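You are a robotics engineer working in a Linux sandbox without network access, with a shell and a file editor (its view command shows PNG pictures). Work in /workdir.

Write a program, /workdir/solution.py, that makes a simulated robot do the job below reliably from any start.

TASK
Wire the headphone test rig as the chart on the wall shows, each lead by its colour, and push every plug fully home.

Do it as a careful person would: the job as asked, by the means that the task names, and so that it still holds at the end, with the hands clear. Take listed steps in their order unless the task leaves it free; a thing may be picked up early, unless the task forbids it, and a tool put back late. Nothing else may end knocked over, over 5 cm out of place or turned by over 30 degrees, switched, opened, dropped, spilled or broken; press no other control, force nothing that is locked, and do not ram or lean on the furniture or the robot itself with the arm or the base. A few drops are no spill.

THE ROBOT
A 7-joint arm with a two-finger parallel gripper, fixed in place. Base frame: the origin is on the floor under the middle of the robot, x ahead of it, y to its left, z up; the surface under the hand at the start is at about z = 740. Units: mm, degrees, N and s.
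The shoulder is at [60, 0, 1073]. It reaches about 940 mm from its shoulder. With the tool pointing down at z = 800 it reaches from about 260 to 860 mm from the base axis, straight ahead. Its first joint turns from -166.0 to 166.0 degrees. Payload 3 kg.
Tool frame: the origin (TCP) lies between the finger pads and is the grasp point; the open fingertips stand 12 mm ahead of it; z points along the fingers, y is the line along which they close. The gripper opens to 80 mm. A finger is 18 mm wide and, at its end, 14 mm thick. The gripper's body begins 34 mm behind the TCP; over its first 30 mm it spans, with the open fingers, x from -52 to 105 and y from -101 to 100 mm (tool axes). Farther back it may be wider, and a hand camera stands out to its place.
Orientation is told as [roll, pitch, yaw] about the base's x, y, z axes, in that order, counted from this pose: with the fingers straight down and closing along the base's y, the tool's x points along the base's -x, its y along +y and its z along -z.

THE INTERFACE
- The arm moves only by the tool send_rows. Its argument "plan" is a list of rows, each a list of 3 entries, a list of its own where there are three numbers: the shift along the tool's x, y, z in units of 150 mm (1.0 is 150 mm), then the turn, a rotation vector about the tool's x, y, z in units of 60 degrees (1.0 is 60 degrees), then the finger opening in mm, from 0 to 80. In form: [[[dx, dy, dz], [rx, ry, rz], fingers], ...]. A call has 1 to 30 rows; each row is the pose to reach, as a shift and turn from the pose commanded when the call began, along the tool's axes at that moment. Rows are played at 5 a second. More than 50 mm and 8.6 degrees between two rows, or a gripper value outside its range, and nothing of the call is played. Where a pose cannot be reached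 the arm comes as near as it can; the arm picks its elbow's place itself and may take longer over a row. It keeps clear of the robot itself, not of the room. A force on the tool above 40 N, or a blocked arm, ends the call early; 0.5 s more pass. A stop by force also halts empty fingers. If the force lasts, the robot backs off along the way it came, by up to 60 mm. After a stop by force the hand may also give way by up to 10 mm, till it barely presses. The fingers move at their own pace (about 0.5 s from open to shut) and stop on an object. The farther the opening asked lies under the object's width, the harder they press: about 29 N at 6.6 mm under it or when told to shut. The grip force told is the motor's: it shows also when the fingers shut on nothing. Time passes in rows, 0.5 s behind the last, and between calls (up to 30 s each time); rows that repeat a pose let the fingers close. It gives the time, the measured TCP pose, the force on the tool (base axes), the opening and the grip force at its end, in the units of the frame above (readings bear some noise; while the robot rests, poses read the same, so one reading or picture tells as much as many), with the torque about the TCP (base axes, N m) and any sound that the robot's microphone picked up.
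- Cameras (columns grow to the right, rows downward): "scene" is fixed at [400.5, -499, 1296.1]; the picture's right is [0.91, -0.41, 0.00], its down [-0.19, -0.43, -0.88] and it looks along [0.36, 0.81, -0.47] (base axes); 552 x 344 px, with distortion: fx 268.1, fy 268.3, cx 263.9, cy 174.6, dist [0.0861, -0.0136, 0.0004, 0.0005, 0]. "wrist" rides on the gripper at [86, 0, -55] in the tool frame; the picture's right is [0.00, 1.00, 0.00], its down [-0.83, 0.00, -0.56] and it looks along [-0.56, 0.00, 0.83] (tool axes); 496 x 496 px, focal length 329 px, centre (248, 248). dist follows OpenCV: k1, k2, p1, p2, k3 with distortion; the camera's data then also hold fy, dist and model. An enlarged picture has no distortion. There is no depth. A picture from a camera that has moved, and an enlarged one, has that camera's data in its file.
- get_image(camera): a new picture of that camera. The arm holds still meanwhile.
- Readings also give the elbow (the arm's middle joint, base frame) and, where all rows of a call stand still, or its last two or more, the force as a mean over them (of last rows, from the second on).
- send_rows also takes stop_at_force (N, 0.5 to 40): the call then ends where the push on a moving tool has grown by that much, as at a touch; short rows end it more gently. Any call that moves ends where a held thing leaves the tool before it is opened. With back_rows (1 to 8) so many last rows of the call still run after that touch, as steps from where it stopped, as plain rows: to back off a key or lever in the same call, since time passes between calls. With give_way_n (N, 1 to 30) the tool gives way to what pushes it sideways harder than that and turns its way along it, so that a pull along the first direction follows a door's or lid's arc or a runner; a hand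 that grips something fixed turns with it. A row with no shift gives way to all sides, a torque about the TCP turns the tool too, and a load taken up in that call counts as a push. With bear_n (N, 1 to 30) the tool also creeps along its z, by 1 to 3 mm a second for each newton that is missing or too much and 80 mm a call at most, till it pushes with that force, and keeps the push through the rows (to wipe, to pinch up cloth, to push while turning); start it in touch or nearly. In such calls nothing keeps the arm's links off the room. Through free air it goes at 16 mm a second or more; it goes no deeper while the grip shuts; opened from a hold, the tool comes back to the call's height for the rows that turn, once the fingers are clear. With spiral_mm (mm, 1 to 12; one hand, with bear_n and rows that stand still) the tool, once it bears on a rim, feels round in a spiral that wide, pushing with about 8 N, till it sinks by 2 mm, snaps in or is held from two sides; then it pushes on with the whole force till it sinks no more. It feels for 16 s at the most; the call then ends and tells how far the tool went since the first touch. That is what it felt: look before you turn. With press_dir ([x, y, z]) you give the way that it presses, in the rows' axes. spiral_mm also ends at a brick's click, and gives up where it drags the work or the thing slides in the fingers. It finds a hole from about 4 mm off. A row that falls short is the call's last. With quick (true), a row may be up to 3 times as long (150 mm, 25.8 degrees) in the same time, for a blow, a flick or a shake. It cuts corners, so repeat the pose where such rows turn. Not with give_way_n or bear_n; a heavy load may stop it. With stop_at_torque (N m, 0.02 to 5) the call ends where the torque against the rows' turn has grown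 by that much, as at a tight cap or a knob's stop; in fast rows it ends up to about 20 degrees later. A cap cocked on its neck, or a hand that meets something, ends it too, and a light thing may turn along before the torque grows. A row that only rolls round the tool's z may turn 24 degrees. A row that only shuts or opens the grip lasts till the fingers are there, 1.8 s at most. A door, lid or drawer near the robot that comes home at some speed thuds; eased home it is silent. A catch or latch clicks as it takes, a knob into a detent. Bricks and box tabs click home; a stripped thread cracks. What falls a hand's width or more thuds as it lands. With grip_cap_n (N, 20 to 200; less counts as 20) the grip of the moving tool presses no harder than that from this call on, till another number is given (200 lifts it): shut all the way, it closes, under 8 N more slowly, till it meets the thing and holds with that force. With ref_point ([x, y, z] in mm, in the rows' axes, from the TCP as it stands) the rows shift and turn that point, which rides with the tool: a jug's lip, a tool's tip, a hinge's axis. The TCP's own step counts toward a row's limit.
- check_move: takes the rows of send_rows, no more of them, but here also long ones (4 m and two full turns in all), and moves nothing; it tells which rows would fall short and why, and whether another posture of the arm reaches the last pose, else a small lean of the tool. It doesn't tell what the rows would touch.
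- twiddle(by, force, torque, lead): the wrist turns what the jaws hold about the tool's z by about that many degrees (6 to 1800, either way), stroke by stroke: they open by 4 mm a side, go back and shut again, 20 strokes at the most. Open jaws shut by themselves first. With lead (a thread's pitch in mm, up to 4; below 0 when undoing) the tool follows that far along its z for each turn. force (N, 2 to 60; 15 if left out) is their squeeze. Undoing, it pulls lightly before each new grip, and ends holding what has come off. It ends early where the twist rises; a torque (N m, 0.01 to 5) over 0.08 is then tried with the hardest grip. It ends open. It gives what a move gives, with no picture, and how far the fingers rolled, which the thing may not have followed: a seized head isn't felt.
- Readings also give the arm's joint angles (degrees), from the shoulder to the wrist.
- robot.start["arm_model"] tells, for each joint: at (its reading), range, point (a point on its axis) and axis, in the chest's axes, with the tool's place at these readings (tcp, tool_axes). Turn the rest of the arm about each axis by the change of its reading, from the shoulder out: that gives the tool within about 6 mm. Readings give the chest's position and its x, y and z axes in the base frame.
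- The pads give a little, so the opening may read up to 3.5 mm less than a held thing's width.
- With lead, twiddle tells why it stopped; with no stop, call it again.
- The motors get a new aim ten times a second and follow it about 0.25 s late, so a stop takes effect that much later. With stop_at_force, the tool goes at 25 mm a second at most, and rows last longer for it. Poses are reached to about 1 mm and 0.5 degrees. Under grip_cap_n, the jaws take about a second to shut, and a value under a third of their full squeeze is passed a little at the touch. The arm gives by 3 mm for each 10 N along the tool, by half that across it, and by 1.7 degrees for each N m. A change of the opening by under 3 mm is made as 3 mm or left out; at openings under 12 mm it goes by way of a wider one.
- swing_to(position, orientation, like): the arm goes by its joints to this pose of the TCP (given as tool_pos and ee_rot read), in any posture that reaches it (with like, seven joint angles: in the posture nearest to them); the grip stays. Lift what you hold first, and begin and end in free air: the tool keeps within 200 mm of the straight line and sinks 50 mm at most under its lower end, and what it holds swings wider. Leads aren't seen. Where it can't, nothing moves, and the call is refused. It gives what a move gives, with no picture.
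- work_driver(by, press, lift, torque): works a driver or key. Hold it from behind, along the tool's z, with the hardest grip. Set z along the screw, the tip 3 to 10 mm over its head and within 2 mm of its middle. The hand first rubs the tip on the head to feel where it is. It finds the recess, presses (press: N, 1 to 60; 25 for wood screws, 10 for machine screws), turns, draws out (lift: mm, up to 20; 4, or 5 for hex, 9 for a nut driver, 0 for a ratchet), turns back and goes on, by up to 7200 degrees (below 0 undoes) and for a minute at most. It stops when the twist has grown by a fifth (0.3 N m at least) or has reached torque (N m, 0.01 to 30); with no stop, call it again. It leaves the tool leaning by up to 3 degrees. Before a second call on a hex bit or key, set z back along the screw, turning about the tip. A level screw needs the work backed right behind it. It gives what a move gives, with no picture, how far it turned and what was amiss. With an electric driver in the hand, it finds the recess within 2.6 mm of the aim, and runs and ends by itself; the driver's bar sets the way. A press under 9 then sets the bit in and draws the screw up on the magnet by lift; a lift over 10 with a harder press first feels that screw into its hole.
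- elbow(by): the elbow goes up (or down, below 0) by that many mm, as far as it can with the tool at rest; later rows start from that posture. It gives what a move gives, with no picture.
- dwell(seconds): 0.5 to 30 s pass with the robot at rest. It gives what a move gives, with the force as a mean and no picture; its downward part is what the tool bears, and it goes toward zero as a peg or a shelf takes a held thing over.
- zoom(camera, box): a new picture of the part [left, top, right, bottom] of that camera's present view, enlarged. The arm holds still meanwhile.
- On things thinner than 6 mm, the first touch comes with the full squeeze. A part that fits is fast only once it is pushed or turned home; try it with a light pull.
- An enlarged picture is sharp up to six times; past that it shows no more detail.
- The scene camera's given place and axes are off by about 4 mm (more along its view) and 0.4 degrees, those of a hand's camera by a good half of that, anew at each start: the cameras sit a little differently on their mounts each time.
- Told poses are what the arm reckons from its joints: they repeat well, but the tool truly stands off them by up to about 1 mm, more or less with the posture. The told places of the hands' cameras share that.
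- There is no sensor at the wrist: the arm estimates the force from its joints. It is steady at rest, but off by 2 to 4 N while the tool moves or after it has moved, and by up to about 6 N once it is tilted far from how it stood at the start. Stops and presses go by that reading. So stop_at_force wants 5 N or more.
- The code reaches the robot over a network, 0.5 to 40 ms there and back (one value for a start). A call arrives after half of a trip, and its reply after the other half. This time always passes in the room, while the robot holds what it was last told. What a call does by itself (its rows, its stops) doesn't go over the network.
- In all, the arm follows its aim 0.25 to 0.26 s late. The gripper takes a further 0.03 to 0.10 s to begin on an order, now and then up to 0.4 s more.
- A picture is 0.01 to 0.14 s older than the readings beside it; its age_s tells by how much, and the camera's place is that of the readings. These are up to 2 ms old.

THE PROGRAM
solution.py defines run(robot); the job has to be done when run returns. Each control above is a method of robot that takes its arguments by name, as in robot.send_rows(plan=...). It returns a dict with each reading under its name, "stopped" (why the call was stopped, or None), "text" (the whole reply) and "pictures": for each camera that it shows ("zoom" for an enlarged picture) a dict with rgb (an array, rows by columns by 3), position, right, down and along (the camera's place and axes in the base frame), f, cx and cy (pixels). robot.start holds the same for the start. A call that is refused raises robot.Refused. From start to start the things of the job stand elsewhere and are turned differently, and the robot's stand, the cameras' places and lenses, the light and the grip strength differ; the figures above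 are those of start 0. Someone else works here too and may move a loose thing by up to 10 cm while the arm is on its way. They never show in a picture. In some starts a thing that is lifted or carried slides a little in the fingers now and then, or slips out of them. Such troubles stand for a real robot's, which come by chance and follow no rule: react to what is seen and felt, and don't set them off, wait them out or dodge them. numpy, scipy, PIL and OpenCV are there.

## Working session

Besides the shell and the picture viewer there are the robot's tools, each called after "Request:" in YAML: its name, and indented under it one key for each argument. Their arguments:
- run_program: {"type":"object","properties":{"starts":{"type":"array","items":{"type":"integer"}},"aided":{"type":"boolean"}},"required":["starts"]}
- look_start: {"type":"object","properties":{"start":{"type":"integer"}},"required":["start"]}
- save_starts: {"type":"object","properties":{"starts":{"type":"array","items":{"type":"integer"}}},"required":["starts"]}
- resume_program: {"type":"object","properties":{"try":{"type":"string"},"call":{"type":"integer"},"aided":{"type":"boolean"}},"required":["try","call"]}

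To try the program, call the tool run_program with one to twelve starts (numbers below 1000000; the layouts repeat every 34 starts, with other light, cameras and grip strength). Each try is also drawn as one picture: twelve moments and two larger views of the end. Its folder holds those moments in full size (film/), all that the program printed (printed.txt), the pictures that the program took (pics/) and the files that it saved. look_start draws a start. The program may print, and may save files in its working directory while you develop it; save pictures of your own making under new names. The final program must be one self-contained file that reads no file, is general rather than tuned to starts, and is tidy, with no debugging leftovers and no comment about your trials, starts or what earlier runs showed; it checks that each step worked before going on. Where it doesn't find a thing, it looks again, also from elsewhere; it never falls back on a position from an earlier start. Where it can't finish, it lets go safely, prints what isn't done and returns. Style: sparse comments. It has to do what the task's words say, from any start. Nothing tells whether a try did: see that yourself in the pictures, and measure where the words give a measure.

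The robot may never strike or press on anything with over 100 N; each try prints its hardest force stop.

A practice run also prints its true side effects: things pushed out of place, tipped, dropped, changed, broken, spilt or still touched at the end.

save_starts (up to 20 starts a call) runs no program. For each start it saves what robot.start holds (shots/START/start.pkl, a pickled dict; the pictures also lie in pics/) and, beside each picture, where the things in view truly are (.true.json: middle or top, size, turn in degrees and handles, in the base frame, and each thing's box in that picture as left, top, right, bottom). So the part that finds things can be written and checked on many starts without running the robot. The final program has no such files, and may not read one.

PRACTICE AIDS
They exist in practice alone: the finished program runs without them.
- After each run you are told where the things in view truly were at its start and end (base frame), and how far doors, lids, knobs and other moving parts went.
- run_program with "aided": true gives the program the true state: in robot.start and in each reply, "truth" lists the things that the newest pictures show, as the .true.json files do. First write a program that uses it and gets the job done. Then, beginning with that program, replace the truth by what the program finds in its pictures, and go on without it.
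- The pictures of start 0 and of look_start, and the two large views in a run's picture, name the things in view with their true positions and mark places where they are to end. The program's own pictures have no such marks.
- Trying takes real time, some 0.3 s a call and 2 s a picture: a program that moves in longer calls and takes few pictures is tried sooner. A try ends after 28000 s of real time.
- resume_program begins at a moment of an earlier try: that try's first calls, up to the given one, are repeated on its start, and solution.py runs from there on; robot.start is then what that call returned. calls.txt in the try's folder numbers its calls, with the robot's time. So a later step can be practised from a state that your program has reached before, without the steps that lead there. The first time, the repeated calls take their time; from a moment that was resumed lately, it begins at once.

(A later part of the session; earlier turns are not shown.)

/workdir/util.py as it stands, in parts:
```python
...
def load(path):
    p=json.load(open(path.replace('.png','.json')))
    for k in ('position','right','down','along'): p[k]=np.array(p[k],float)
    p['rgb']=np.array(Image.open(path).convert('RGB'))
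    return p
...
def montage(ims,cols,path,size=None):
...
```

Request:
run_program:
  starts: [0,5,8,13,19,23]
  aided: true

```text
start 0: the program ran to its end; ended at 20 s after 14 calls; force stops 0; side effects: none; picture: runs/009_start0/film.png
truly, at the start (base frame, mm): white lead middle [292.0, 399.0, 743.0]; white plug middle [329.0, 494.0, 746.0], turned -37.0 degrees; white plug middle [371.0, 462.0, 746.0], turned -37.0 degrees; red lead middle [168.0, 492.0, 743.0]; red plug middle [227.0, 573.0, 746.0], turned -51.0 degrees; red plug middle [260.0, 533.0, 746.0], turned -51.0 degrees; blue lead middle [400.0, 210.0, 743.0]; blue plug middle [490.0, 274.0, 747.0], turned -67.0 degrees; blue plug middle [507.0, 225.0, 747.0], turned -71.0 degrees; yellow lead middle [397.0, 305.0, 743.0]; yellow plug middle [420.0, 412.0, 747.0], turned -26.0 degrees; yellow plug middle [467.0, 389.0, 747.0], turned -26.0 degrees; green lead middle [617.0, 98.0, 743.0]; green plug middle [703.0, 151.0, 746.0], turned -74.0 degrees; green plug middle [718.0, 101.0, 746.0], turned -74.0 degrees; orange lead middle [506.0, 125.0, 743.0]
truly, at the end (base frame, mm): white lead middle [292.0, 399.0, 743.0]; white plug middle [329.0, 494.0, 746.0], turned -37.0 degrees; white plug middle [371.0, 462.0, 746.0], turned -37.0 degrees; red lead middle [168.0, 492.0, 743.0]; red plug middle [227.0, 573.0, 746.0], turned -51.0 degrees; red plug middle [260.0, 533.0, 746.0], turned -51.0 degrees; blue lead middle [400.0, 210.0, 743.0]; blue plug middle [490.0, 274.0, 747.0], turned -67.0 degrees; blue plug middle [507.0, 225.0, 747.0], turned -71.0 degrees; yellow lead middle [397.0, 305.0, 743.0]; yellow plug middle [420.0, 412.0, 747.0], turned -26.0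 degrees; yellow plug middle [467.0, 389.0, 747.0], turned -26.0 degrees; green lead middle [617.0, 98.0, 743.0]; green plug middle [703.0, 151.0, 746.0], turned -74.0 degrees; green plug middle [718.0, 101.0, 746.0], turned -74.0 degrees; orange lead middle [506.0, 125.0, 743.0]
[-84. 189. 935.] [61.3, 7.7, -5.0, 139.4, -17.8, 11.9, 28.3]
[-84.  -1. 934.] [37.9, 6.6, 1.0, 141.6, 12.3, 10.2, -17.7]
[ -84. -191.  934.] [22.1, 14.1, -1.9, 128.3, 29.1, 19.7, -50.4]
[-131.    0. 1010.] [32.5, -7.1, 15.3, 144.9, 95.5, -0.5, -92.2]
[ -65. -251.  982.] [9.9, 38.6, 13.1, 73.9, -18.1, 92.6, -20.0] 61
[-65.  -0. 982.] [20.8, 25.5, 21.4, 96.0, -10.1, 86.5, 0.2] 126
[-66. 249. 983.] [37.2, 30.7, 28.8, 90.5, -5.2, 86.9, 22.0] 108
calibrate [-1.81  3.81  1.26  0.36  0.09 -0.5  -2.43  1.41  0.35  0.04] 28 0.1749452639251401 [-0.5 -0.   1.1  1.  -0.5 -0.   0.6  0.2]
0.7435805201530457 {0, 1, 2, 3, 4, 5, 6, 7, 8, 9, 10, 11} [5.564e+02 3.995e+02 4.000e-01] 45.037362292076146

start 5: the program ran to its end; ended at 21 s after 14 calls; force stops 0; side effects: none; picture: runs/009_start5/film.png
truly, at the start (base frame, mm): white lead middle [362.0, 384.0, 743.0]; white plug middle [357.0, 486.0, 746.0], turned -12.0 degrees; white plug middle [408.0, 475.0, 746.0], turned -12.0 degrees; red lead middle [321.0, 494.0, 743.0]; red plug middle [345.0, 590.0, 746.0], turned -25.0 degrees; red plug middle [393.0, 568.0, 746.0], turned -25.0 degrees; blue lead middle [487.0, 188.0, 744.0]; blue plug middle [524.0, 291.0, 747.0], turned -34.0 degrees; blue plug middle [567.0, 262.0, 747.0], turned -34.0 degrees; yellow lead middle [455.0, 349.0, 743.0]; yellow plug middle [510.0, 444.0, 747.0], turned -44.0 degrees; yellow plug middle [547.0, 408.0, 747.0], turned -44.0 degrees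; green lead middle [687.0, 107.0, 743.0]; green plug middle [718.0, 204.0, 746.0], turned -32.0 degrees; green plug middle [761.0, 176.0, 746.0], turned -32.0 degrees; orange lead middle [570.0, 252.0, 743.0]
truly, at the end (base frame, mm): white lead middle [362.0, 384.0, 743.0]; white plug middle [357.0, 486.0, 746.0], turned -12.0 degrees; white plug middle [408.0, 475.0, 746.0], turned -12.0 degrees; red lead middle [321.0, 494.0, 743.0]; red plug middle [345.0, 590.0, 746.0], turned -25.0 degrees; red plug middle [393.0, 568.0, 746.0], turned -25.0 degrees; blue lead middle [487.0, 188.0, 744.0]; blue plug middle [524.0, 291.0, 747.0], turned -34.0 degrees; blue plug middle [567.0, 262.0, 747.0], turned -34.0 degrees; yellow lead middle [455.0, 349.0, 743.0]; yellow plug middle [510.0, 444.0, 747.0], turned -44.0 degrees; yellow plug middle [547.0, 408.0, 747.0], turned -44.0 degrees; green lead middle [687.0, 107.0, 743.0]; green plug middle [718.0, 204.0, 746.0], turned -32.0 degrees; green plug middle [761.0, 176.0, 746.0], turned -32.0 degrees; orange lead middle [570.0, 252.0, 743.0]
[-87. 189. 933.] [36.7, 14.7, 18.7, 129.8, -28.9, 16.3, 35.5]
[-87.  -1. 932.] [11.9, 14.0, 25.2, 133.2, -11.5, 12.6, 1.0]
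[ -87. -191.  933.] [-8.5, 21.9, 29.5, 121.9, -2.3, 19.0, -25.7]
[-130.   -0. 1010.] [-54.3, 7.7, 101.4, 145.3, 50.4, -9.2, -53.3]
[ -94. -251.  988.] [-127.0, -47.1, 129.4, 75.8, 22.7, 88.3, -41.3] 66
[-68.  -0. 984.] [-105.9, -41.6, 132.7, 82.1, 22.0, 94.2, -20.5] 84
[-68. 250. 984.] [-92.8, -43.5, 139.7, 74.4, 28.5, 97.8, 1.1] 64
calibrate [-2.03 -0.43  6.16  0.07  0.07 -0.16 -2.82  0.9  -0.51 -0.  ] 28 0.25165734348812235 [ 0.8 -1.8  3.2  1.4 -0.4 -0.3  0.4  3.5]
0.645389974117279 {0, 1, 2, 3, 4, 5, 6, 7, 8, 9, 10, 11} [ 5.935e+02  4.335e+02 -5.000e-01] 44.99771236921893

start 8: the program ran to its end; ended at 20 s after 14 calls; force stops 0; side effects: none; picture: runs/009_start8/film.png
truly, at the start (base frame, mm): white lead middle [484.0, 324.0, 743.0]; white plug middle [530.0, 415.0, 746.0], turned -42.0 degrees; white plug middle [569.0, 380.0, 746.0], turned -42.0 degrees; red lead middle [214.0, 487.0, 743.0]; red plug middle [277.0, 567.0, 746.0], turned -53.0 degrees; red plug middle [308.0, 525.0, 746.0], turned -53.0 degrees; blue lead middle [540.0, 218.0, 745.0]; blue plug middle [586.0, 320.0, 747.0], turned -35.0 degrees; blue plug middle [623.0, 283.0, 747.0], turned -39.0 degrees; yellow lead middle [391.0, 285.0, 744.0]; yellow plug middle [443.0, 381.0, 747.0], turned -42.0 degrees; yellow plug middle [481.0, 346.0, 747.0], turned -42.0 degrees; green lead middle [695.0, 116.0, 743.0]; green plug middle [783.0, 167.0, 746.0], turned -75.0 degrees; green plug middle [797.0, 117.0, 746.0], turned -75.0 degrees; orange lead middle [604.0, 188.0, 743.0]
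truly, at the end (base frame, mm): white lead middle [484.0, 324.0, 743.0]; white plug middle [530.0, 415.0, 746.0], turned -42.0 degrees; white plug middle [569.0, 380.0, 746.0], turned -42.0 degrees; red lead middle [214.0, 487.0, 743.0]; red plug middle [277.0, 567.0, 746.0], turned -53.0 degrees; red plug middle [308.0, 525.0, 746.0], turned -53.0 degrees; yellow lead middle [391.0, 285.0, 744.0]; yellow plug middle [443.0, 381.0, 747.0], turned -42.0 degrees; yellow plug middle [481.0, 346.0, 747.0], turned -42.0 degrees; green lead middle [695.0, 116.0, 743.0]; green plug middle [783.0, 167.0, 746.0], turned -75.0 degrees; green plug middle [797.0, 117.0, 746.0], turned -75.0 degrees; orange plug middle [687.0, 248.0, 746.0], turned -66.0 degrees; orange plug middle [704.0, 199.0, 746.0], turned -70.0 degrees
[-87. 190. 933.] [39.3, 13.4, 11.1, 131.9, -17.7, 13.6, 21.3]
[-87.  -0. 933.] [13.7, 15.0, 19.4, 130.8, 0.6, 13.4, -14.1]
[ -87. -190.  934.] [-3.9, 24.6, 21.4, 115.3, 6.6, 22.5, -36.6]
[-130.    0. 1010.] [-25.9, 2.1, 67.0, 137.2, 79.1, 1.1, -83.4]
[ -94. -250.  988.] [0.4, 46.2, 25.3, 62.9, -25.7, 93.3, -20.6] 37
[-68.   0. 984.] [13.4, 38.2, 30.4, 78.6, -19.5, 94.3, 0.8] 73
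[-68. 250. 983.] [29.3, 40.7, 36.9, 77.8, -14.7, 93.8, 21.7] 71
calibrate [ 0.31 -1.17 -1.27 -0.02  0.12 -0.02  0.59 -0.77 -0.3  -0.09] 28 0.12436898038637777 [-0.4  0.7 -0.8 -1.4 -0.5  0.8  0.4 -0.4]
0.5453966856002808 {0, 1, 2, 3, 4, 5, 6, 7, 8, 9, 10, 11} [ 6.292e+02  3.973e+02 -3.000e-01] 44.91079138675818

start 13: the program ran to its end; ended at 20 s after 14 calls; force stops 0; side effects: none; picture: runs/009_start13/film.png
truly, at the start (base frame, mm): white lead middle [295.0, 318.0, 744.0]; white plug middle [349.0, 402.0, 746.0], turned -47.0 degrees; white plug middle [382.0, 370.0, 746.0], turned -49.0 degrees; red lead middle [199.0, 456.0, 743.0]; red plug middle [259.0, 538.0, 746.0], turned -51.0 degrees; red plug middle [291.0, 497.0, 746.0], turned -51.0 degrees; blue lead middle [503.0, 220.0, 743.0]; blue plug middle [580.0, 296.0, 747.0], turned -59.0 degrees; blue plug middle [607.0, 252.0, 747.0], turned -59.0 degrees; yellow lead middle [340.0, 294.0, 743.0]; yellow plug middle [440.0, 339.0, 747.0], turned -80.0 degrees; yellow plug middle [448.0, 287.0, 747.0], turned -79.0 degrees; green lead middle [750.0, -2.0, 743.0]; green plug middle [800.0, 86.0, 746.0], turned -44.0 degrees; green plug middle [837.0, 50.0, 746.0], turned -44.0 degrees; orange lead middle [637.0, 76.0, 743.0]
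truly, at the end (base frame, mm): white lead middle [295.0, 318.0, 744.0]; white plug middle [349.0, 402.0, 746.0], turned -47.0 degrees; white plug middle [382.0, 370.0, 746.0], turned -49.0 degrees; red lead middle [199.0, 456.0, 743.0]; red plug middle [259.0, 538.0, 746.0], turned -51.0 degrees; red plug middle [291.0, 497.0, 746.0], turned -51.0 degrees; blue lead middle [503.0, 220.0, 743.0]; blue plug middle [580.0, 296.0, 747.0], turned -59.0 degrees; blue plug middle [607.0, 252.0, 747.0], turned -59.0 degrees; yellow lead middle [340.0, 294.0, 743.0]; yellow plug middle [440.0, 339.0, 747.0], turned -80.0 degrees; yellow plug middle [448.0, 287.0, 747.0], turned -79.0 degrees; green lead middle [750.0, -2.0, 743.0]; orange lead middle [637.0, 76.0, 743.0]
[-85. 189. 934.] [54.0, 7.5, -3.4, 140.5, -9.3, 10.3, 14.5]
[-86.  -1. 934.] [29.7, 9.1, 3.4, 137.5, 18.8, 12.6, -29.8]
[ -86. -192.  934.] [15.3, 18.9, -0.5, 120.6, 28.4, 23.9, -54.7]
[-130.    0. 1010.] [20.2, -5.5, 18.5, 143.1, 88.3, 5.3, -91.8]
[ -67. -251.  983.] [12.0, 47.1, 5.8, 58.8, -16.3, 97.3, -26.7] 29
[-67.  -1. 984.] [22.7, 27.4, 13.6, 91.5, -9.9, 87.6, -6.0] 112
[-68. 249. 984.] [37.3, 27.9, 22.0, 92.4, -4.0, 86.8, 15.4] 114
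calibrate [-2.72  0.64 -0.51  0.41 -0.1   0.09 -1.23  0.18 -0.3   0.03] 28 0.2658089806666375 [-0.6  0.2  1.4  0.2 -0.6  0.1  0.7  0.8]
0.6037558317184448 {0, 1, 2, 3, 4, 5, 6, 7, 8, 9, 10, 11} [ 5.919e+02  3.635e+02 -3.000e-01] 45.02792920226227

start 19: the program ran to its end; ended at 20 s after 14 calls; force stops 0; side effects: none; picture: runs/009_start19/film.png
truly, at the start (base frame, mm): white lead middle [383.0, 404.0, 743.0]; white plug middle [430.0, 494.0, 746.0], turned -42.0 degrees; white plug middle [469.0, 459.0, 746.0], turned -42.0 degrees; red lead middle [269.0, 578.0, 743.0]; red plug middle [281.0, 678.0, 746.0], turned -22.0 degrees; red plug middle [329.0, 659.0, 746.0], turned -22.0 degrees; blue lead middle [519.0, 194.0, 743.0]; blue plug middle [543.0, 299.0, 747.0], turned -23.0 degrees; blue plug middle [591.0, 278.0, 747.0], turned -23.0 degrees; yellow lead middle [417.0, 267.0, 743.0]; yellow plug middle [458.0, 368.0, 747.0], turned -36.0 degrees; yellow plug middle [500.0, 337.0, 747.0], turned -36.0 degrees; green lead middle [742.0, 76.0, 743.0]; green plug middle [784.0, 169.0, 746.0], turned -39.0 degrees; green plug middle [824.0, 136.0, 746.0], turned -39.0 degrees; orange lead middle [539.0, 86.0, 743.0]
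truly, at the end (base frame, mm): white lead middle [383.0, 404.0, 743.0]; white plug middle [430.0, 494.0, 746.0], turned -42.0 degrees; white plug middle [469.0, 459.0, 746.0], turned -42.0 degrees; red lead middle [269.0, 578.0, 743.0]; red plug middle [281.0, 678.0, 746.0], turned -22.0 degrees; red plug middle [329.0, 659.0, 746.0], turned -22.0 degrees; blue lead middle [519.0, 194.0, 743.0]; blue plug middle [543.0, 299.0, 747.0], turned -23.0 degrees; blue plug middle [591.0, 278.0, 747.0], turned -23.0 degrees; yellow lead middle [417.0, 267.0, 743.0]; yellow plug middle [458.0, 368.0, 747.0], turned -36.0 degrees; yellow plug middle [500.0, 337.0, 747.0], turned -36.0 degrees; green lead middle [742.0, 76.0, 743.0]; green plug middle [784.0, 169.0, 746.0], turned -39.0 degrees; green plug middle [824.0, 136.0, 746.0], turned -39.0 degrees; orange lead middle [539.0, 86.0, 743.0]
[-87. 192. 934.] [40.9, 13.7, 14.4, 131.0, -26.5, 15.4, 33.4]
[-87.   1. 934.] [15.2, 12.9, 22.2, 134.1, -6.4, 12.1, -3.2]
[ -87. -189.  934.] [-5.1, 20.8, 25.9, 122.5, 2.9, 19.0, -29.7]
[-130.    0. 1010.] [-32.8, -3.4, 80.2, 138.7, 88.9, 0.6, -85.0]
[ -68. -249.  983.] [-131.3, -60.4, 123.4, 56.4, 30.0, 102.5, -41.6] 26
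[-68.   1. 984.] [-98.4, -47.9, 119.9, 82.7, 30.6, 96.8, -26.1] 88
[-68. 252. 985.] [-84.6, -49.0, 125.3, 75.1, 37.8, 101.4, -4.1] 68
calibrate [ 0.98  1.63 -3.9  -0.22  0.1   0.19 -0.67  1.09 -0.18 -0.12] 28 0.10572826091278352 [-0.8  0.5  1.5  0.6 -0.6  0.4  0.5 -0. ]
0.7185831069946289 {0, 1, 2, 3, 4, 5, 6, 7, 8, 9, 10, 11} [ 5.921e+02  4.320e+02 -2.000e-01] 44.88291939931746

start 23: the program ran to its end; ended at 20 s after 14 calls; force stops 0; side effects: none; picture: runs/009_start23/film.png
truly, at the start (base frame, mm): white lead middle [478.0, 316.0, 743.0]; red lead middle [353.0, 359.0, 743.0]; blue lead middle [667.0, 118.0, 743.0]; blue plug middle [729.0, 208.0, 747.0], turned -49.0 degrees; blue plug middle [763.0, 169.0, 747.0], turned -49.0 degrees; yellow lead middle [571.0, 179.0, 743.0]; yellow plug middle [589.0, 286.0, 747.0], turned -24.0 degrees; yellow plug middle [637.0, 265.0, 747.0], turned -24.0 degrees; green lead middle [657.0, -60.0, 743.0]; green plug middle [724.0, 16.0, 746.0], turned -55.0 degrees; green plug middle [753.0, -27.0, 746.0], turned -56.0 degrees; orange lead middle [726.0, 9.0, 743.0]; orange plug middle [767.0, 102.0, 746.0], turned -39.0 degrees; orange plug middle [807.0, 69.0, 746.0], turned -39.0 degrees
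truly, at the end (base frame, mm): white lead middle [478.0, 316.0, 743.0]; white plug middle [517.0, 410.0, 746.0], turned -38.0 degrees; white plug middle [558.0, 378.0, 746.0], turned -38.0 degrees; red lead middle [353.0, 359.0, 743.0]; red plug middle [399.0, 449.0, 746.0], turned -42.0 degrees; red plug middle [438.0, 414.0, 746.0], turned -42.0 degrees; blue lead middle [667.0, 118.0, 743.0]; yellow lead middle [571.0, 179.0, 743.0]; yellow plug middle [589.0, 286.0, 747.0], turned -24.0 degrees; yellow plug middle [637.0, 265.0, 747.0], turned -24.0 degrees; green lead middle [657.0, -60.0, 743.0]; orange lead middle [726.0, 9.0, 743.0]
[-85. 191. 934.] [21.9, 10.9, 14.4, 135.7, 8.3, 12.5, -20.3]
[-85.   1. 934.] [4.4, 20.5, 14.8, 119.9, 15.4, 21.9, -44.0]
[ -85. -190.  933.] [-5.1, 38.4, 11.8, 89.3, 13.2, 37.9, -54.3]
[-130.    0. 1009.] [-23.2, 7.7, 42.3, 129.8, 64.3, 16.5, -89.3]
[-170. -249.  983.] [-8.3, 41.0, 10.6, 71.3, -8.8, 69.9, -44.9] 53
[-66.   1. 983.] [16.3, 42.5, 11.1, 67.0, -16.9, 95.6, -19.8] 44
[-66. 251. 983.] [27.5, 29.1, 19.0, 89.9, -9.8, 88.7, 0.9] 106
calibrate [ 2.57 -0.51 -2.12  0.78  0.17  0.18 -1.2  -0.22 -0.48  0.01] 28 0.19017726984459632 [ 0.5 -0.6  0.4 -0.4 -0.7  0.6 -0.6 -0. ]
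0.6856023073196411 {0, 1, 2, 3, 4, 5, 6, 7, 8, 9, 10, 11} [ 7.315e+02  2.909e+02 -5.000e-01] 45.014977122018934
```

```bash
cd /workdir && ls && cat build.sh && for f in src/*.py; do echo "#### $f"; cat $f; done
```

```text
__pycache__
base.py
build.sh
exp_head.py
m1.py
pics
rigs.pkl
runs
shots
solution.py
src
start0
t_col.py
t_pad.py
t_rig.py
util.py
view
#!/bin/bash
cd /workdir; : > solution.py
for f in src/[a-y]_*.py ${1:-src/z_test.py}; do cat $f >> solution.py; printf '\n\n' >> solution.py; done
python3 -m py_compile solution.py; date
#### src/a_geom.py
"""Wires the headphone test rig as the wall chart shows. Units: mm, degrees, N."""
import copy

import cv2
import numpy as np
from scipy import ndimage
from scipy.optimize import least_squares, linear_sum_assignment
from scipy.spatial.transform import Rotation

UP = np.array([0.0, 0.0, 1.0])
BENCH_Z = 740.0

# The rig. Its frame: x into the front panels, y to the left, origin on the floor under their middle.
BOX_TOP = BENCH_Z + 78
BOX_DEPTH = 120
RIG_HALF = 302
SOCKET_Y = np.array([273, 231, 161, 119, 77, 35, -35, -77, -119, -161, -231, -273], float)
SOCKET_Z = BENCH_Z + 45
WIDE_SOCKETS = range(4, 8)
DARK_PANELS = range(2, 10)


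def unit(v):
    return v / np.linalg.norm(v, axis=-1, keepdims=True)


def heading(yaw):
    a = np.radians(yaw)
    return np.array([np.cos(a), np.sin(a), 0.0])


def bearing(v):
    return np.degrees(np.arctan2(v[1], v[0]))


def wrap(angle):
    return (angle + 180) % 360 - 180


def turn(rotvec):
    return Rotation.from_rotvec(rotvec, degrees=True).as_matrix()


def turn_of(matrix):
    return Rotation.from_matrix(matrix).as_rotvec(degrees=True)


def tool_axes(roll, pitch, yaw):
    return Rotation.from_euler('xyz', [roll, pitch, yaw], degrees=True).as_matrix() @ np.diag([-1.0, 1.0, -1.0])


class Frame:
    """A rigid pose: axes as the columns of R, origin p."""

    def __init__(self, R=None, p=(0, 0, 0)):
        self.R = np.eye(3) if R is None else R
        self.p = np.array(p, float)

    def __matmul__(self, other):
        return Frame(self.R @ other.R, self.R @ other.p + self.p)

    def __call__(self, points):
        return np.asarray(points, float) @ self.R.T + self.p

    def inverse(self):
        return Frame(self.R.T, -self.R.T @ self.p)

    def shifted(self, by):
        return Frame(self.R, self.p + by)


def pose(p, yaw=0.0, pitch=0.0):
    return Frame(tool_axes(0, pitch, yaw), p)


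def sample(image, uv, fill=None):
    """Bilinear lookup; pixel centres lie at half-integers."""
    uv = np.asarray(uv, np.float32)
    flat = uv.reshape(-1, 2) - 0.5
    count = len(flat)
    width = min(count, 1024)
    grid = np.resize(flat, (-(-count // width), width, 2))
    mode = cv2.BORDER_REPLICATE if fill is None else cv2.BORDER_CONSTANT
    out = cv2.remap(image, grid, None, cv2.INTER_LINEAR, borderMode=mode, borderValue=(fill or 0,) * 4)
    return out.reshape((-1,) + image.shape[2:])[:count].reshape(uv.shape[:-1] + image.shape[2:])


class View:
    """A picture with its camera's pose (x right, y down, z along) and the tool's pose at that moment."""

    def __init__(self, picture, camera=None, tool=None, gap=None):
        self.rgb = np.asarray(picture['rgb'], np.float32)
        self.camera = camera or told_camera(picture)
        self.focal = np.array([picture['f'], picture.get('fy', picture['f'])], float)
        self.centre = np.array([picture['cx'], picture['cy']], float)
        self.dist = picture.get('dist')
        self.tool, self.gap = tool, gap
        self.size = np.array(self.rgb.shape[1::-1])

    def project(self, points):
        q = (np.asarray(points, float) - self.camera.p) @ self.camera.R
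        xy = np.clip(q[..., :2] / np.maximum(q[..., 2:], 1e-3), -20, 20)
        if self.dist is not None:
            r2 = np.minimum((xy ** 2).sum(-1, keepdims=True), 4)
            xy = xy * (1 + self.dist[0] * r2 + self.dist[1] * r2 ** 2)
        return xy * self.focal + self.centre

    def rays(self, uv):
        xy = (np.asarray(uv, float) - self.centre) / self.focal
        return np.concatenate([xy, np.ones_like(xy[..., :1])], -1) @ self.camera.R.T

    def on_plane(self, uv, axis, level):
        d = self.rays(uv)
        return self.camera.p + d * (level - self.camera.p[axis]) / d[..., axis:axis + 1]

    def shows(self, points, margin=2):
        """Which points lie in the picture and are not behind a finger."""
        uv = self.project(points)
        seen = ((uv > margin) & (uv < self.size - margin)).all(-1)
        if self.tool is None:
            return seen
        to_tool = self.tool.inverse()
        eye, d = to_tool(self.camera.p), (np.asarray(points) - self.camera.p) @ self.tool.R
        run = np.minimum(d[..., :1], -1e-6)
        near, far = eye + d * (9 - eye[0]) / run, eye + d * (-9 - eye[0]) / run
        return seen & ~((near[..., 2] < 13.5) & (np.abs(far[..., 1]) > self.gap / 2 - 2.5))


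def told_camera(picture):
    axes = np.column_stack([picture['right'], picture['down'], picture['along']])
    return Frame(Rotation.from_matrix(axes).as_matrix(), picture['position'])


def chroma(rgb):
    """Log ratios red/green and blue/green, which shade leaves nearly alone."""
    logs = np.log(rgb + 8.0)
    return np.stack([logs[..., 0] - logs[..., 1], logs[..., 2] - logs[..., 1]], -1)


def ramp(x, low, high):
    return np.clip((x - low) / (high - low), 0, 1)


def plane_grid(xs, ys, zs):
    return np.squeeze(np.stack(np.meshgrid(xs, ys, zs, indexing='ij'), -1))
#### src/b_rig.py
def find_rig(views):
    """Matches the row of pale, black, teal and grey box tops. Gives (score up to 1, rig frame in the base)."""
    cell = 6.0
    axis = np.arange(-1200, 1201, cell)
    grid = plane_grid(axis, axis, [BOX_TOP])
    maps = np.zeros((4,) + grid.shape[:2], np.float32)
    count = np.zeros(grid.shape[:2], np.float32)
    for view in views:
        seen = view.shows(grid)
        rgb = sample(cv2.GaussianBlur(view.rgb, (0, 0), 1), view.project(grid))
        c = chroma(rgb)
        warmth = c[..., 0] - c[..., 1]
        level = rgb.max(-1) / np.percentile(view.rgb.max(-1), 85)
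        teal = ramp(-warmth, 0.3, 0.45) * ramp(-c[..., 0], 0.15, 0.28) * ramp(c[..., 1], 0.55, 0.42)
        plain = ramp(np.abs(warmth), 0.34, 0.22)
        wood = ramp(warmth, 0.25, 0.4) * ramp(level, 0.35, 0.55)
        maps += seen * (np.stack([plain * ramp(level, 0.55, 0.75), plain * ramp(level, 0.72, 0.52), teal, wood]) - 0.3)
        count += seen
    maps /= np.maximum(count, 1) * 0.7
    span = np.arange(-62, 63) * cell
    offsets = plane_grid(span, span, [0.0])
    best = (-1.0, None)
    for yaw in range(-120, 121, 3):
        x, y = offsets @ heading(yaw), offsets @ heading(yaw + 90)
        row = (x > 0) & (x < BOX_DEPTH)
        parts = [row & (np.abs(y) > 202) & (np.abs(y) < RIG_HALF), row & (y > 6) & (y < 190),
                 row & (y < -6) & (y > -190), (x < -90) & (x > -200) & (np.abs(y) < 250)]
        score = sum(weight * cv2.filter2D(layer, -1, (part / part.sum()).astype(np.float32))
                    for weight, layer, part in zip((0.25, 0.25, 0.4, 0.1), maps, parts))
        ahead = grid @ heading(yaw)
        score[(ahead < 350) | (np.hypot(grid[..., 0], grid[..., 1]) > 900)] = -1
        at = np.unravel_index(score.argmax(), score.shape)
        if score[at] > best[0]:
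            best = (float(score[at]), Frame(turn(UP * yaw), grid[at] * [1, 1, 0]))
    return best
#### src/c_calib.py
PAD_HALF, PAD_THICK, PAD_BACK, PAD_FRONT = 9.55, 8.57, -4.92, 8.94


def pad_lines(gap):
    """Edges of the black finger pads in the tool frame: (start, end, way out of the pad)."""
    x, back, front = PAD_HALF, PAD_BACK, PAD_FRONT
    lines = []
    for side in (-1, 1):
        inner, outer = side * (gap / 2 + 2.5), side * (gap / 2 + PAD_THICK)
        short = outer - side * 1.5
        lines += [([x, outer, front - 1.5], [x, outer, back + 1.5], [0, side, 0]),
                  ([x - 2, outer, back], [2 - x, outer, back], [0, side, 0]),
                  ([x, inner, front], [x, short, front], [0, 0, 1]),
                  ([-x, inner, back], [-x, short, back], [0, 0, -1])]
    return np.array(lines, float)


def edge_normals(view, points, along, outward):
    uv = view.project(points)
    tangent = unit(view.project(points + 0.05 * along) - uv)
    normal = np.stack([-tangent[..., 1], tangent[..., 0]], -1)
    return uv, normal * np.sign(((view.project(points + 0.05 * outward) - uv) * normal).sum(-1, keepdims=True))


def peak_of(values):
    """Place and height of the highest value along the last axis, finer than a sample."""
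    k = np.clip(values.argmax(-1), 1, values.shape[-1] - 2)[..., None]
    a, b, c = (np.take_along_axis(values, k + d, -1)[..., 0] for d in (-1, 0, 1))
    return k[..., 0] + np.clip((c - a) / np.maximum(2 * (2 * b - a - c), 1e-9), -1, 1), b


def find_pad_edges(view):
    """Gives (points in the tool frame, pixels on their edges, edge normals)."""
    lines = pad_lines(view.gap)
    local = lines[:, :1] + np.linspace(0, 1, 15)[:, None] * (lines[:, 1:2] - lines[:, :1])
    R = view.tool.R
    uv, normal = edge_normals(view, view.tool(local), (lines[:, 1:2] - lines[:, :1]) @ R.T, lines[:, 2:] @ R.T)
    grey = view.rgb.mean(-1)
    logs = np.log(cv2.GaussianBlur(grey, (0, 0), 0.8) + 10)
    steps = np.arange(-3, 3.01, 0.25)
    shifts = plane_grid(np.arange(-20, 21), np.arange(-20, 21), [0])[..., :2].reshape(-1, 1, 1, 2)
    for finger in (slice(0, 4), slice(4, 8)):
        at, n = uv[finger] + shifts, normal[finger]
        contrast = np.minimum(sample(logs, at + 2 * n) - sample(logs, at - 2 * n), 0.5)
        uv[finger] += shifts[contrast.mean((1, 2)).argmax()]
    profile = sample(grey, uv[:, :, None] + steps[:, None] * normal[:, :, None]).mean(1)
    place, strength = peak_of(ndimage.gaussian_filter1d(profile, 3, order=1, mode='nearest'))
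    found = uv[:, 7] + (steps[0] + 0.25 * place)[:, None] * normal[:, 7]
    clear = strength > 1.5
    return local[clear, 7], found[clear], normal[clear, 7]


def ring_template(socket, cell):
    axis = np.arange(-int(8.5 / cell), int(8.5 / cell) + 1) * cell
    r = np.hypot(*np.meshgrid(axis, axis))
    bore = 3.8 if socket in WIDE_SOCKETS else 2.4
    shape = ramp(r, bore - 0.2, bore + 0.6) * ramp(r, 6.7, 6.3)
    if socket not in DARK_PANELS:
        shape += 0.9 * ramp(r, 6.6, 7.0)
    return cv2.GaussianBlur(shape.astype(np.float32), (0, 0), 1.2)


def ring_scores(view, rig, socket, span, cell):
    """How well a socket's ring matches at places on the panel round it. Gives (scores, places)."""
    template = ring_template(socket, cell)
    edge, half = len(template) // 2, int(span / cell)
    axis = np.arange(-half - edge, half + edge + 1) * cell
    grid = rig(plane_grid([0], SOCKET_Y[socket] + axis, SOCKET_Z + axis))
    scores = cv2.matchTemplate(sample(view.rgb.mean(-1), view.project(grid)), template, cv2.TM_CCOEFF_NORMED)
    whole = cv2.erode(view.shows(grid).astype(np.uint8), np.ones(template.shape, np.uint8))
    inner = (slice(edge, -edge),) * 2
    return scores * whole[inner], grid[inner]


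def best_place(scores, places):
    i, j = np.unravel_index(scores.argmax(), scores.shape)
    at = np.array([peak_of(scores[i])[0], peak_of(scores[:, j])[0]]) + 0.5
    return sample(places.astype(np.float32), at).astype(float), scores[i, j]


def align_rig(views, rig):
    """Slides and turns a rough rig frame until its row of sockets falls on the rings seen."""
    tries = plane_grid(np.arange(-30, 31, 2.0), np.arange(-30, 31, 2.0), np.arange(-7, 7.1, 0.5)).reshape(-1, 3)
    angle = np.radians(tries[:, 2])
    total = np.zeros(len(tries))
    cell, span = 0.7, 63
    for view in views:
        eye = rig.inverse()(view.camera.p)
        for socket, y in enumerate(SOCKET_Y):
            scores = ring_scores(view, rig, socket, span, cell)[0]
            scores = cv2.dilate(ramp(scores, 0.45, 0.8), np.ones((7, 7), np.uint8))
            at = np.column_stack([tries[:, 0] - y * np.sin(angle), tries[:, 1] + y * np.cos(angle), SOCKET_Z + 0 * angle])
            hit = eye + (at - eye) * eye[0] / (eye[0] - at[:, :1]) - [0, y, SOCKET_Z]
            total += sample(cv2.GaussianBlur(scores, (0, 0), 2), hit[:, :0:-1] / cell + len(scores) / 2, fill=0)
    dx, dy, yaw = tries[total.argmax()]
    return rig @ Frame(turn(UP * yaw), (dx, dy, 0))


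def calibrate(views, rig):
    """Fits the rig's frame and the hand camera's mounting error to the sockets and the finger pads.

    Gives (rig frame, mounting error, the sockets that were seen where the fit puts them)."""
    told = [view.camera for view in views]
    blend = copy.copy(views[0])
    blend.rgb = np.mean([view.rgb for view in views], 0)
    pads, pad_uv, pad_normal = find_pad_edges(blend)
    views = [copy.copy(view) for view in views]

    def apply(x):
        error = Frame(turn(x[3:6]), x[:3])
        for view, camera in zip(views + [blend], told + told[:1]):
            view.camera = camera @ error
        return rig @ Frame(turn(UP * x[9]), x[6:9]), error

    def misfit(x, rings):
        frame = apply(x)[0]
        parts = [x / [2, 2, 3, 0.3, 0.3, 0.3, 20, 20, 1.0, 5],
                 ((blend.project(blend.tool(pads)) - pad_uv) * pad_normal).sum(1) / 0.3]
        parts += [(view.project(frame(socket_place(socket))) - uv) / 0.5 for view, socket, uv in rings]
        return np.concatenate(parts)

    x = least_squares(misfit, np.zeros(10), args=([],), loss='soft_l1').x
    apply(x)
    rig = align_rig(views, rig)
    for span in (8, 4):
        frame, rings = apply(x)[0], []
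        for view in views:
            for socket in range(12):
                place, score = best_place(*ring_scores(view, frame, socket, span, 0.5))
                if score > 0.65:
                    rings.append((view, socket, view.project(place)))
        x = least_squares(misfit, x, args=(rings,), loss='soft_l1', f_scale=2).x
    frame, error = apply(x)
    seen = {socket for view, socket, uv in rings if np.abs(view.project(frame(socket_place(socket))) - uv).max() < 2}
    trace('calibrate', x.round(2), len(rings), misfit(x, rings)[10 + len(pads):].std() * 0.5, misfit(x, rings)[10:10 + len(pads)].round(1))
    return frame, error, seen


def socket_place(socket):
    return np.array([0.0, SOCKET_Y[socket], SOCKET_Z])
#### src/g_arm.py
class Blocked(Exception):
    """A move through free air met something or fell short."""


class Arm:
    """Moves the tool and takes pictures, both in the rig's frame once that is known."""

    def __init__(self, robot):
        self.robot = robot
        self.rig = Frame()
        self.reading = robot.start
        self.gap = 80.0
        self.aim = self.tool
        self.mount = self.tool.inverse() @ told_camera(robot.start['pictures']['wrist'])
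        self.mount_error = Frame()
        model = robot.start['arm_model']
        shoulder, elbow, wrist = np.array(model['point'])[[1, 3, 5]]
        hand = np.array(model['tool_axes']) @ (np.array(model['tcp']) - wrist)
        self.shoulder = shoulder + robot.start['chest position']
        self.length = np.linalg.norm(elbow - shoulder) + np.linalg.norm(wrist - elbow)
        self.wrist_offset, self.hand_length = np.hypot(hand[0], hand[1]), hand[2]

    @property
    def tool(self):
        return self.rig.inverse() @ Frame(tool_axes(*self.reading['ee_rot']), self.reading['tool_pos'])

    @property
    def force(self):
        return np.array(self.reading['force']) @ self.rig.R

    def set_rig(self, rig):
        self.aim = rig.inverse() @ self.rig @ self.aim
        self.rig = rig

    def spare_reach(self, tool):
        """By how much the arm could still stretch at this pose."""
        axis = tool.R[:, 2]
        v = tool.p - self.hand_length * axis - self.rig.inverse()(self.shoulder)
        along = v @ axis
        return self.length - np.hypot(np.linalg.norm(v - along * axis) - self.wrist_offset, along)

    def path(self, stations, step):
        poses, last = [], self.aim
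        for goal in stations:
            shift, spin = goal.p - last.p, turn_of(goal.R @ last.R.T)
            count = int(max(np.linalg.norm(shift) / step, np.linalg.norm(spin) / 8)) + 1
            poses += [Frame(turn(spin * k) @ last.R, last.p + shift * k) for k in np.arange(1, count + 1) / count]
            last = goal
        return poses

    def play(self, poses, **options):
        """Sends the poses as rows. Tells whether all of them were played."""
        for first in range(0, len(poses), 30):
            batch = poses[first:first + 30]
            rows = [self.aim.inverse() @ goal for goal in batch]
            plan = [[(row.p / 150).tolist(), (turn_of(row.R) / 60).tolist(), float(self.gap)] for row in rows]
            self.reading = self.robot.send_rows(plan=plan, **options)
            self.aim = batch[-1]
            if self.reading['stopped']:
                self.aim = self.tool
                return False
        return True

    def go(self, *stations, gap=None, step=40.0, rest=0, **options):
        """A move through free air."""
        self.gap = self.gap if gap is None else gap
        goal = stations[-1]
        done = self.play(self.path(stations, step) + [goal] * rest, **options)
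        shift, spin = self.tool.p - goal.p, turn_of(self.tool.R @ goal.R.T)
        # The robot's own aim isn't told; with no load it is where the tool stands, give or take some friction.
        trust = 0.3 if np.linalg.norm(shift) < 1.3 and np.linalg.norm(spin) < 0.6 else 1.0
        self.aim = Frame(turn(spin * trust) @ goal.R, goal.p + shift * trust)
        if not done or np.linalg.norm(shift) > 12:
            raise Blocked(self.reading['stopped'] or 'the pose is out of reach')

    def view_of(self, picture):
        told = self.rig.inverse() @ told_camera(picture)
        return View(picture, told @ self.mount_error, told @ self.mount.inverse(), self.reading['finger_gap'])

    def look(self):
        return self.view_of(self.robot.get_image(camera='wrist')['pictures']['wrist'])

    def zoom(self, box):
        return self.view_of(self.robot.zoom(camera='wrist', box=[int(v) for v in box])['pictures']['zoom'])

    def viewpoint(self, target, distance, slant, yaw=0.0):
        """A pose that shows the target clear of the fingers, from `slant` off the vertical or as near as reach allows."""
        for slant in np.arange(slant, slant + 50, 6):
            a = np.radians(slant)
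            eye = np.asarray(target) - distance * (np.sin(a) * heading(yaw) - np.cos(a) * UP)
            R = tool_axes(0, 26 - slant, yaw)
            tool = Frame(R, eye - R @ self.mount.p)
            if self.spare_reach(tool) > 25:
                break
        return tool
#### src/z_test.py
def trace(*a): print(*a)

def run(robot):
    import pickle
    arm = Arm(robot)
    score, rig = find_rig([arm.view_of(robot.start['pictures']['wrist']), View(robot.start['pictures']['scene'])])
    arm.set_rig(rig)
    views = []
    for y in (190, 0, -190):
        arm.go(arm.viewpoint([0, y, SOCKET_Z], 250, 48), rest=2)
        views.append(arm.look()); print(arm.tool.p.round(), arm.reading['joint angles'])
    arm.go(pose([-130, 0, 1010], 0, -42), rest=2)
    views.append(arm.look()); print(arm.tool.p.round(), arm.reading['joint angles'])
    for y in (-250, 0, 250):
        arm.go(arm.viewpoint([-120, y, BENCH_Z], 330, 0), rest=2)
        views.append(arm.look()); print(arm.tool.p.round(), arm.reading['joint angles'], round(arm.spare_reach(arm.tool)))
    frame, error, seen = calibrate(views[:4], Frame())
    print(score, seen, (rig @ frame).p.round(1), bearing((rig @ frame).R[:, 0]))
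```

```bash
cd /workdir && cat util.py && ls runs runs/009_start0 runs/009_start0/pics && cat runs/009_start0/calls.txt
```

```text
import numpy as np, cv2, json, pickle
from PIL import Image
def load(path):
    p=json.load(open(path.replace('.png','.json')))
    for k in ('position','right','down','along'): p[k]=np.array(p[k],float)
    p['rgb']=np.array(Image.open(path).convert('RGB'))
    return p
def ray(p,u,v):
    x=(u-p['cx'])/p['f'];y=(v-p['cy'])/p.get('fy',p['f'])
    return p['along']+x*p['right']+y*p['down']
def onz(p,u,v,z):
    r=ray(p,u,v);return p['position']+r*(z-p['position'][2])/r[2]
def montage(ims,cols,path,size=None):
    if size: ims=[cv2.resize(i,size,interpolation=cv2.INTER_AREA if i.shape[1]>size[0] else cv2.INTER_CUBIC) for i in ims]
    h=max(i.shape[0] for i in ims);w=max(i.shape[1] for i in ims)
    rows=-(-len(ims)//cols)
    o=np.zeros((rows*h,cols*w,3),np.uint8)
    for k,i in enumerate(ims):
        if i.ndim==2: i=np.dstack([i]*3)
        o[k//cols*h:k//cols*h+i.shape[0],k%cols*w:k%cols*w+i.shape[1]]=i
    Image.fromarray(o).save(path)
def tri(obs):
    A=np.zeros((3,3));b=np.zeros(3)
    for p,u,v in obs:
        d=ray(p,u,v);d/=np.linalg.norm(d);M=np.eye(3)-np.outer(d,d);A+=M;b+=M@p['position']
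    return np.linalg.solve(A,b)
def proj(p,X):
    d=np.asarray(X,float)-p['position'];z=d@p['along']
    return np.stack([p['cx']+p['f']*(d@p['right'])/z,p['cy']+p['f']*(d@p['down'])/z],-1)
def ortho(p,o,eu,ev,w,h,s):
    U,V=np.meshgrid(np.arange(w)*s,np.arange(h)*s)
    q=proj(p,o+U[...,None]*eu+V[...,None]*ev).astype(np.float32)-0.5
    return cv2.remap(p['rgb'],q[...,0],q[...,1],cv2.INTER_CUBIC)
runs:
003_start2
004_start0
005_start0
006_start0
007_start0
008_start0
009_start0
009_start13
009_start19
009_start23
009_start5
009_start8

runs/009_start0:
calls.txt
film
film.png
pics
printed.txt
solution.py

runs/009_start0/pics:
000_scene.json
000_scene.png
000_wrist.json
000_wrist.png
003_wrist.json
003_wrist.png
005_wrist.json
005_wrist.png
007_wrist.json
007_wrist.png
010_wrist.json
010_wrist.png
012_wrist.json
012_wrist.png
015_wrist.json
015_wrist.png
017_wrist.json
017_wrist.png
1 6.0 s send_rows
2 6.0 s get_image
3 8.0 s send_rows
4 8.0 s get_image
5 10.0 s send_rows
6 10.0 s get_image
7 12.1 s send_rows
8 12.2 s get_image
9 15.2 s send_rows
10 15.2 s get_image
11 17.6 s send_rows
12 17.6 s get_image
13 19.9 s send_rows
14 20.0 s get_image
```

```bash
cd /workdir && python3 -c "
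from util import *
import glob
fs=sorted(glob.glob('runs/009_start0/pics/*.png'))
montage([load(f)['rgb'] for f in fs],3,'view/m.png')
"; cat runs/009_start0/pics/012_wrist.json; ls shots/0 shots/0/pics; ls -la --time-style=full-iso runs/009_start*/film.png runs/009_start*/solution.py
```

```text
{"position": [644.0, 136.1, 1069.0], "right": [-0.7073, 0.7069, -0.0016], "down": [0.6994, 0.7, 0.1447], "along": [0.1033, 0.1012, -0.9895], "f": 328.7, "cx": 248.0, "cy": 248.0, "age_s": 0.128}shots/0:
pics
start.pkl

shots/0/pics:
000_scene.json
000_scene.png
000_scene.true.json
000_wrist.json
000_wrist.png
000_wrist.true.json
-rw-r--r-- 1 agent agent 1066259 1970-01-01 00:00:00.000000000 +0000 runs/009_start0/film.png
-rw-r--r-- 1 agent agent   18975 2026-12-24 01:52:50.964595474 +0000 runs/009_start0/solution.py
-rw-r--r-- 1 agent agent  984776 1970-01-01 00:00:00.000000000 +0000 runs/009_start13/film.png
-rw-r--r-- 1 agent agent   18975 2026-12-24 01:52:51.511656542 +0000 runs/009_start13/solution.py
-rw-r--r-- 1 agent agent 1150656 1970-01-01 00:00:00.000000000 +0000 runs/009_start19/film.png
-rw-r--r-- 1 agent agent   18975 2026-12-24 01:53:16.186902240 +0000 runs/009_start19/solution.py
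-rw-r--r-- 1 agent agent  987915 1970-01-01 00:00:00.000000000 +0000 runs/009_start23/film.png
-rw-r--r-- 1 agent agent   18975 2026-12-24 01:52:51.841831367 +0000 runs/009_start23/solution.py
-rw-r--r-- 1 agent agent 1265784 1970-01-01 00:00:00.000000000 +0000 runs/009_start5/film.png
-rw-r--r-- 1 agent agent   18975 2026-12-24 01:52:52.937767193 +0000 runs/009_start5/solution.py
-rw-r--r-- 1 agent agent 1274466 1970-01-01 00:00:00.000000000 +0000 runs/009_start8/film.png
-rw-r--r-- 1 agent agent   18975 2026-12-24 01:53:17.589445424 +0000 runs/009_start8/solution.py
```

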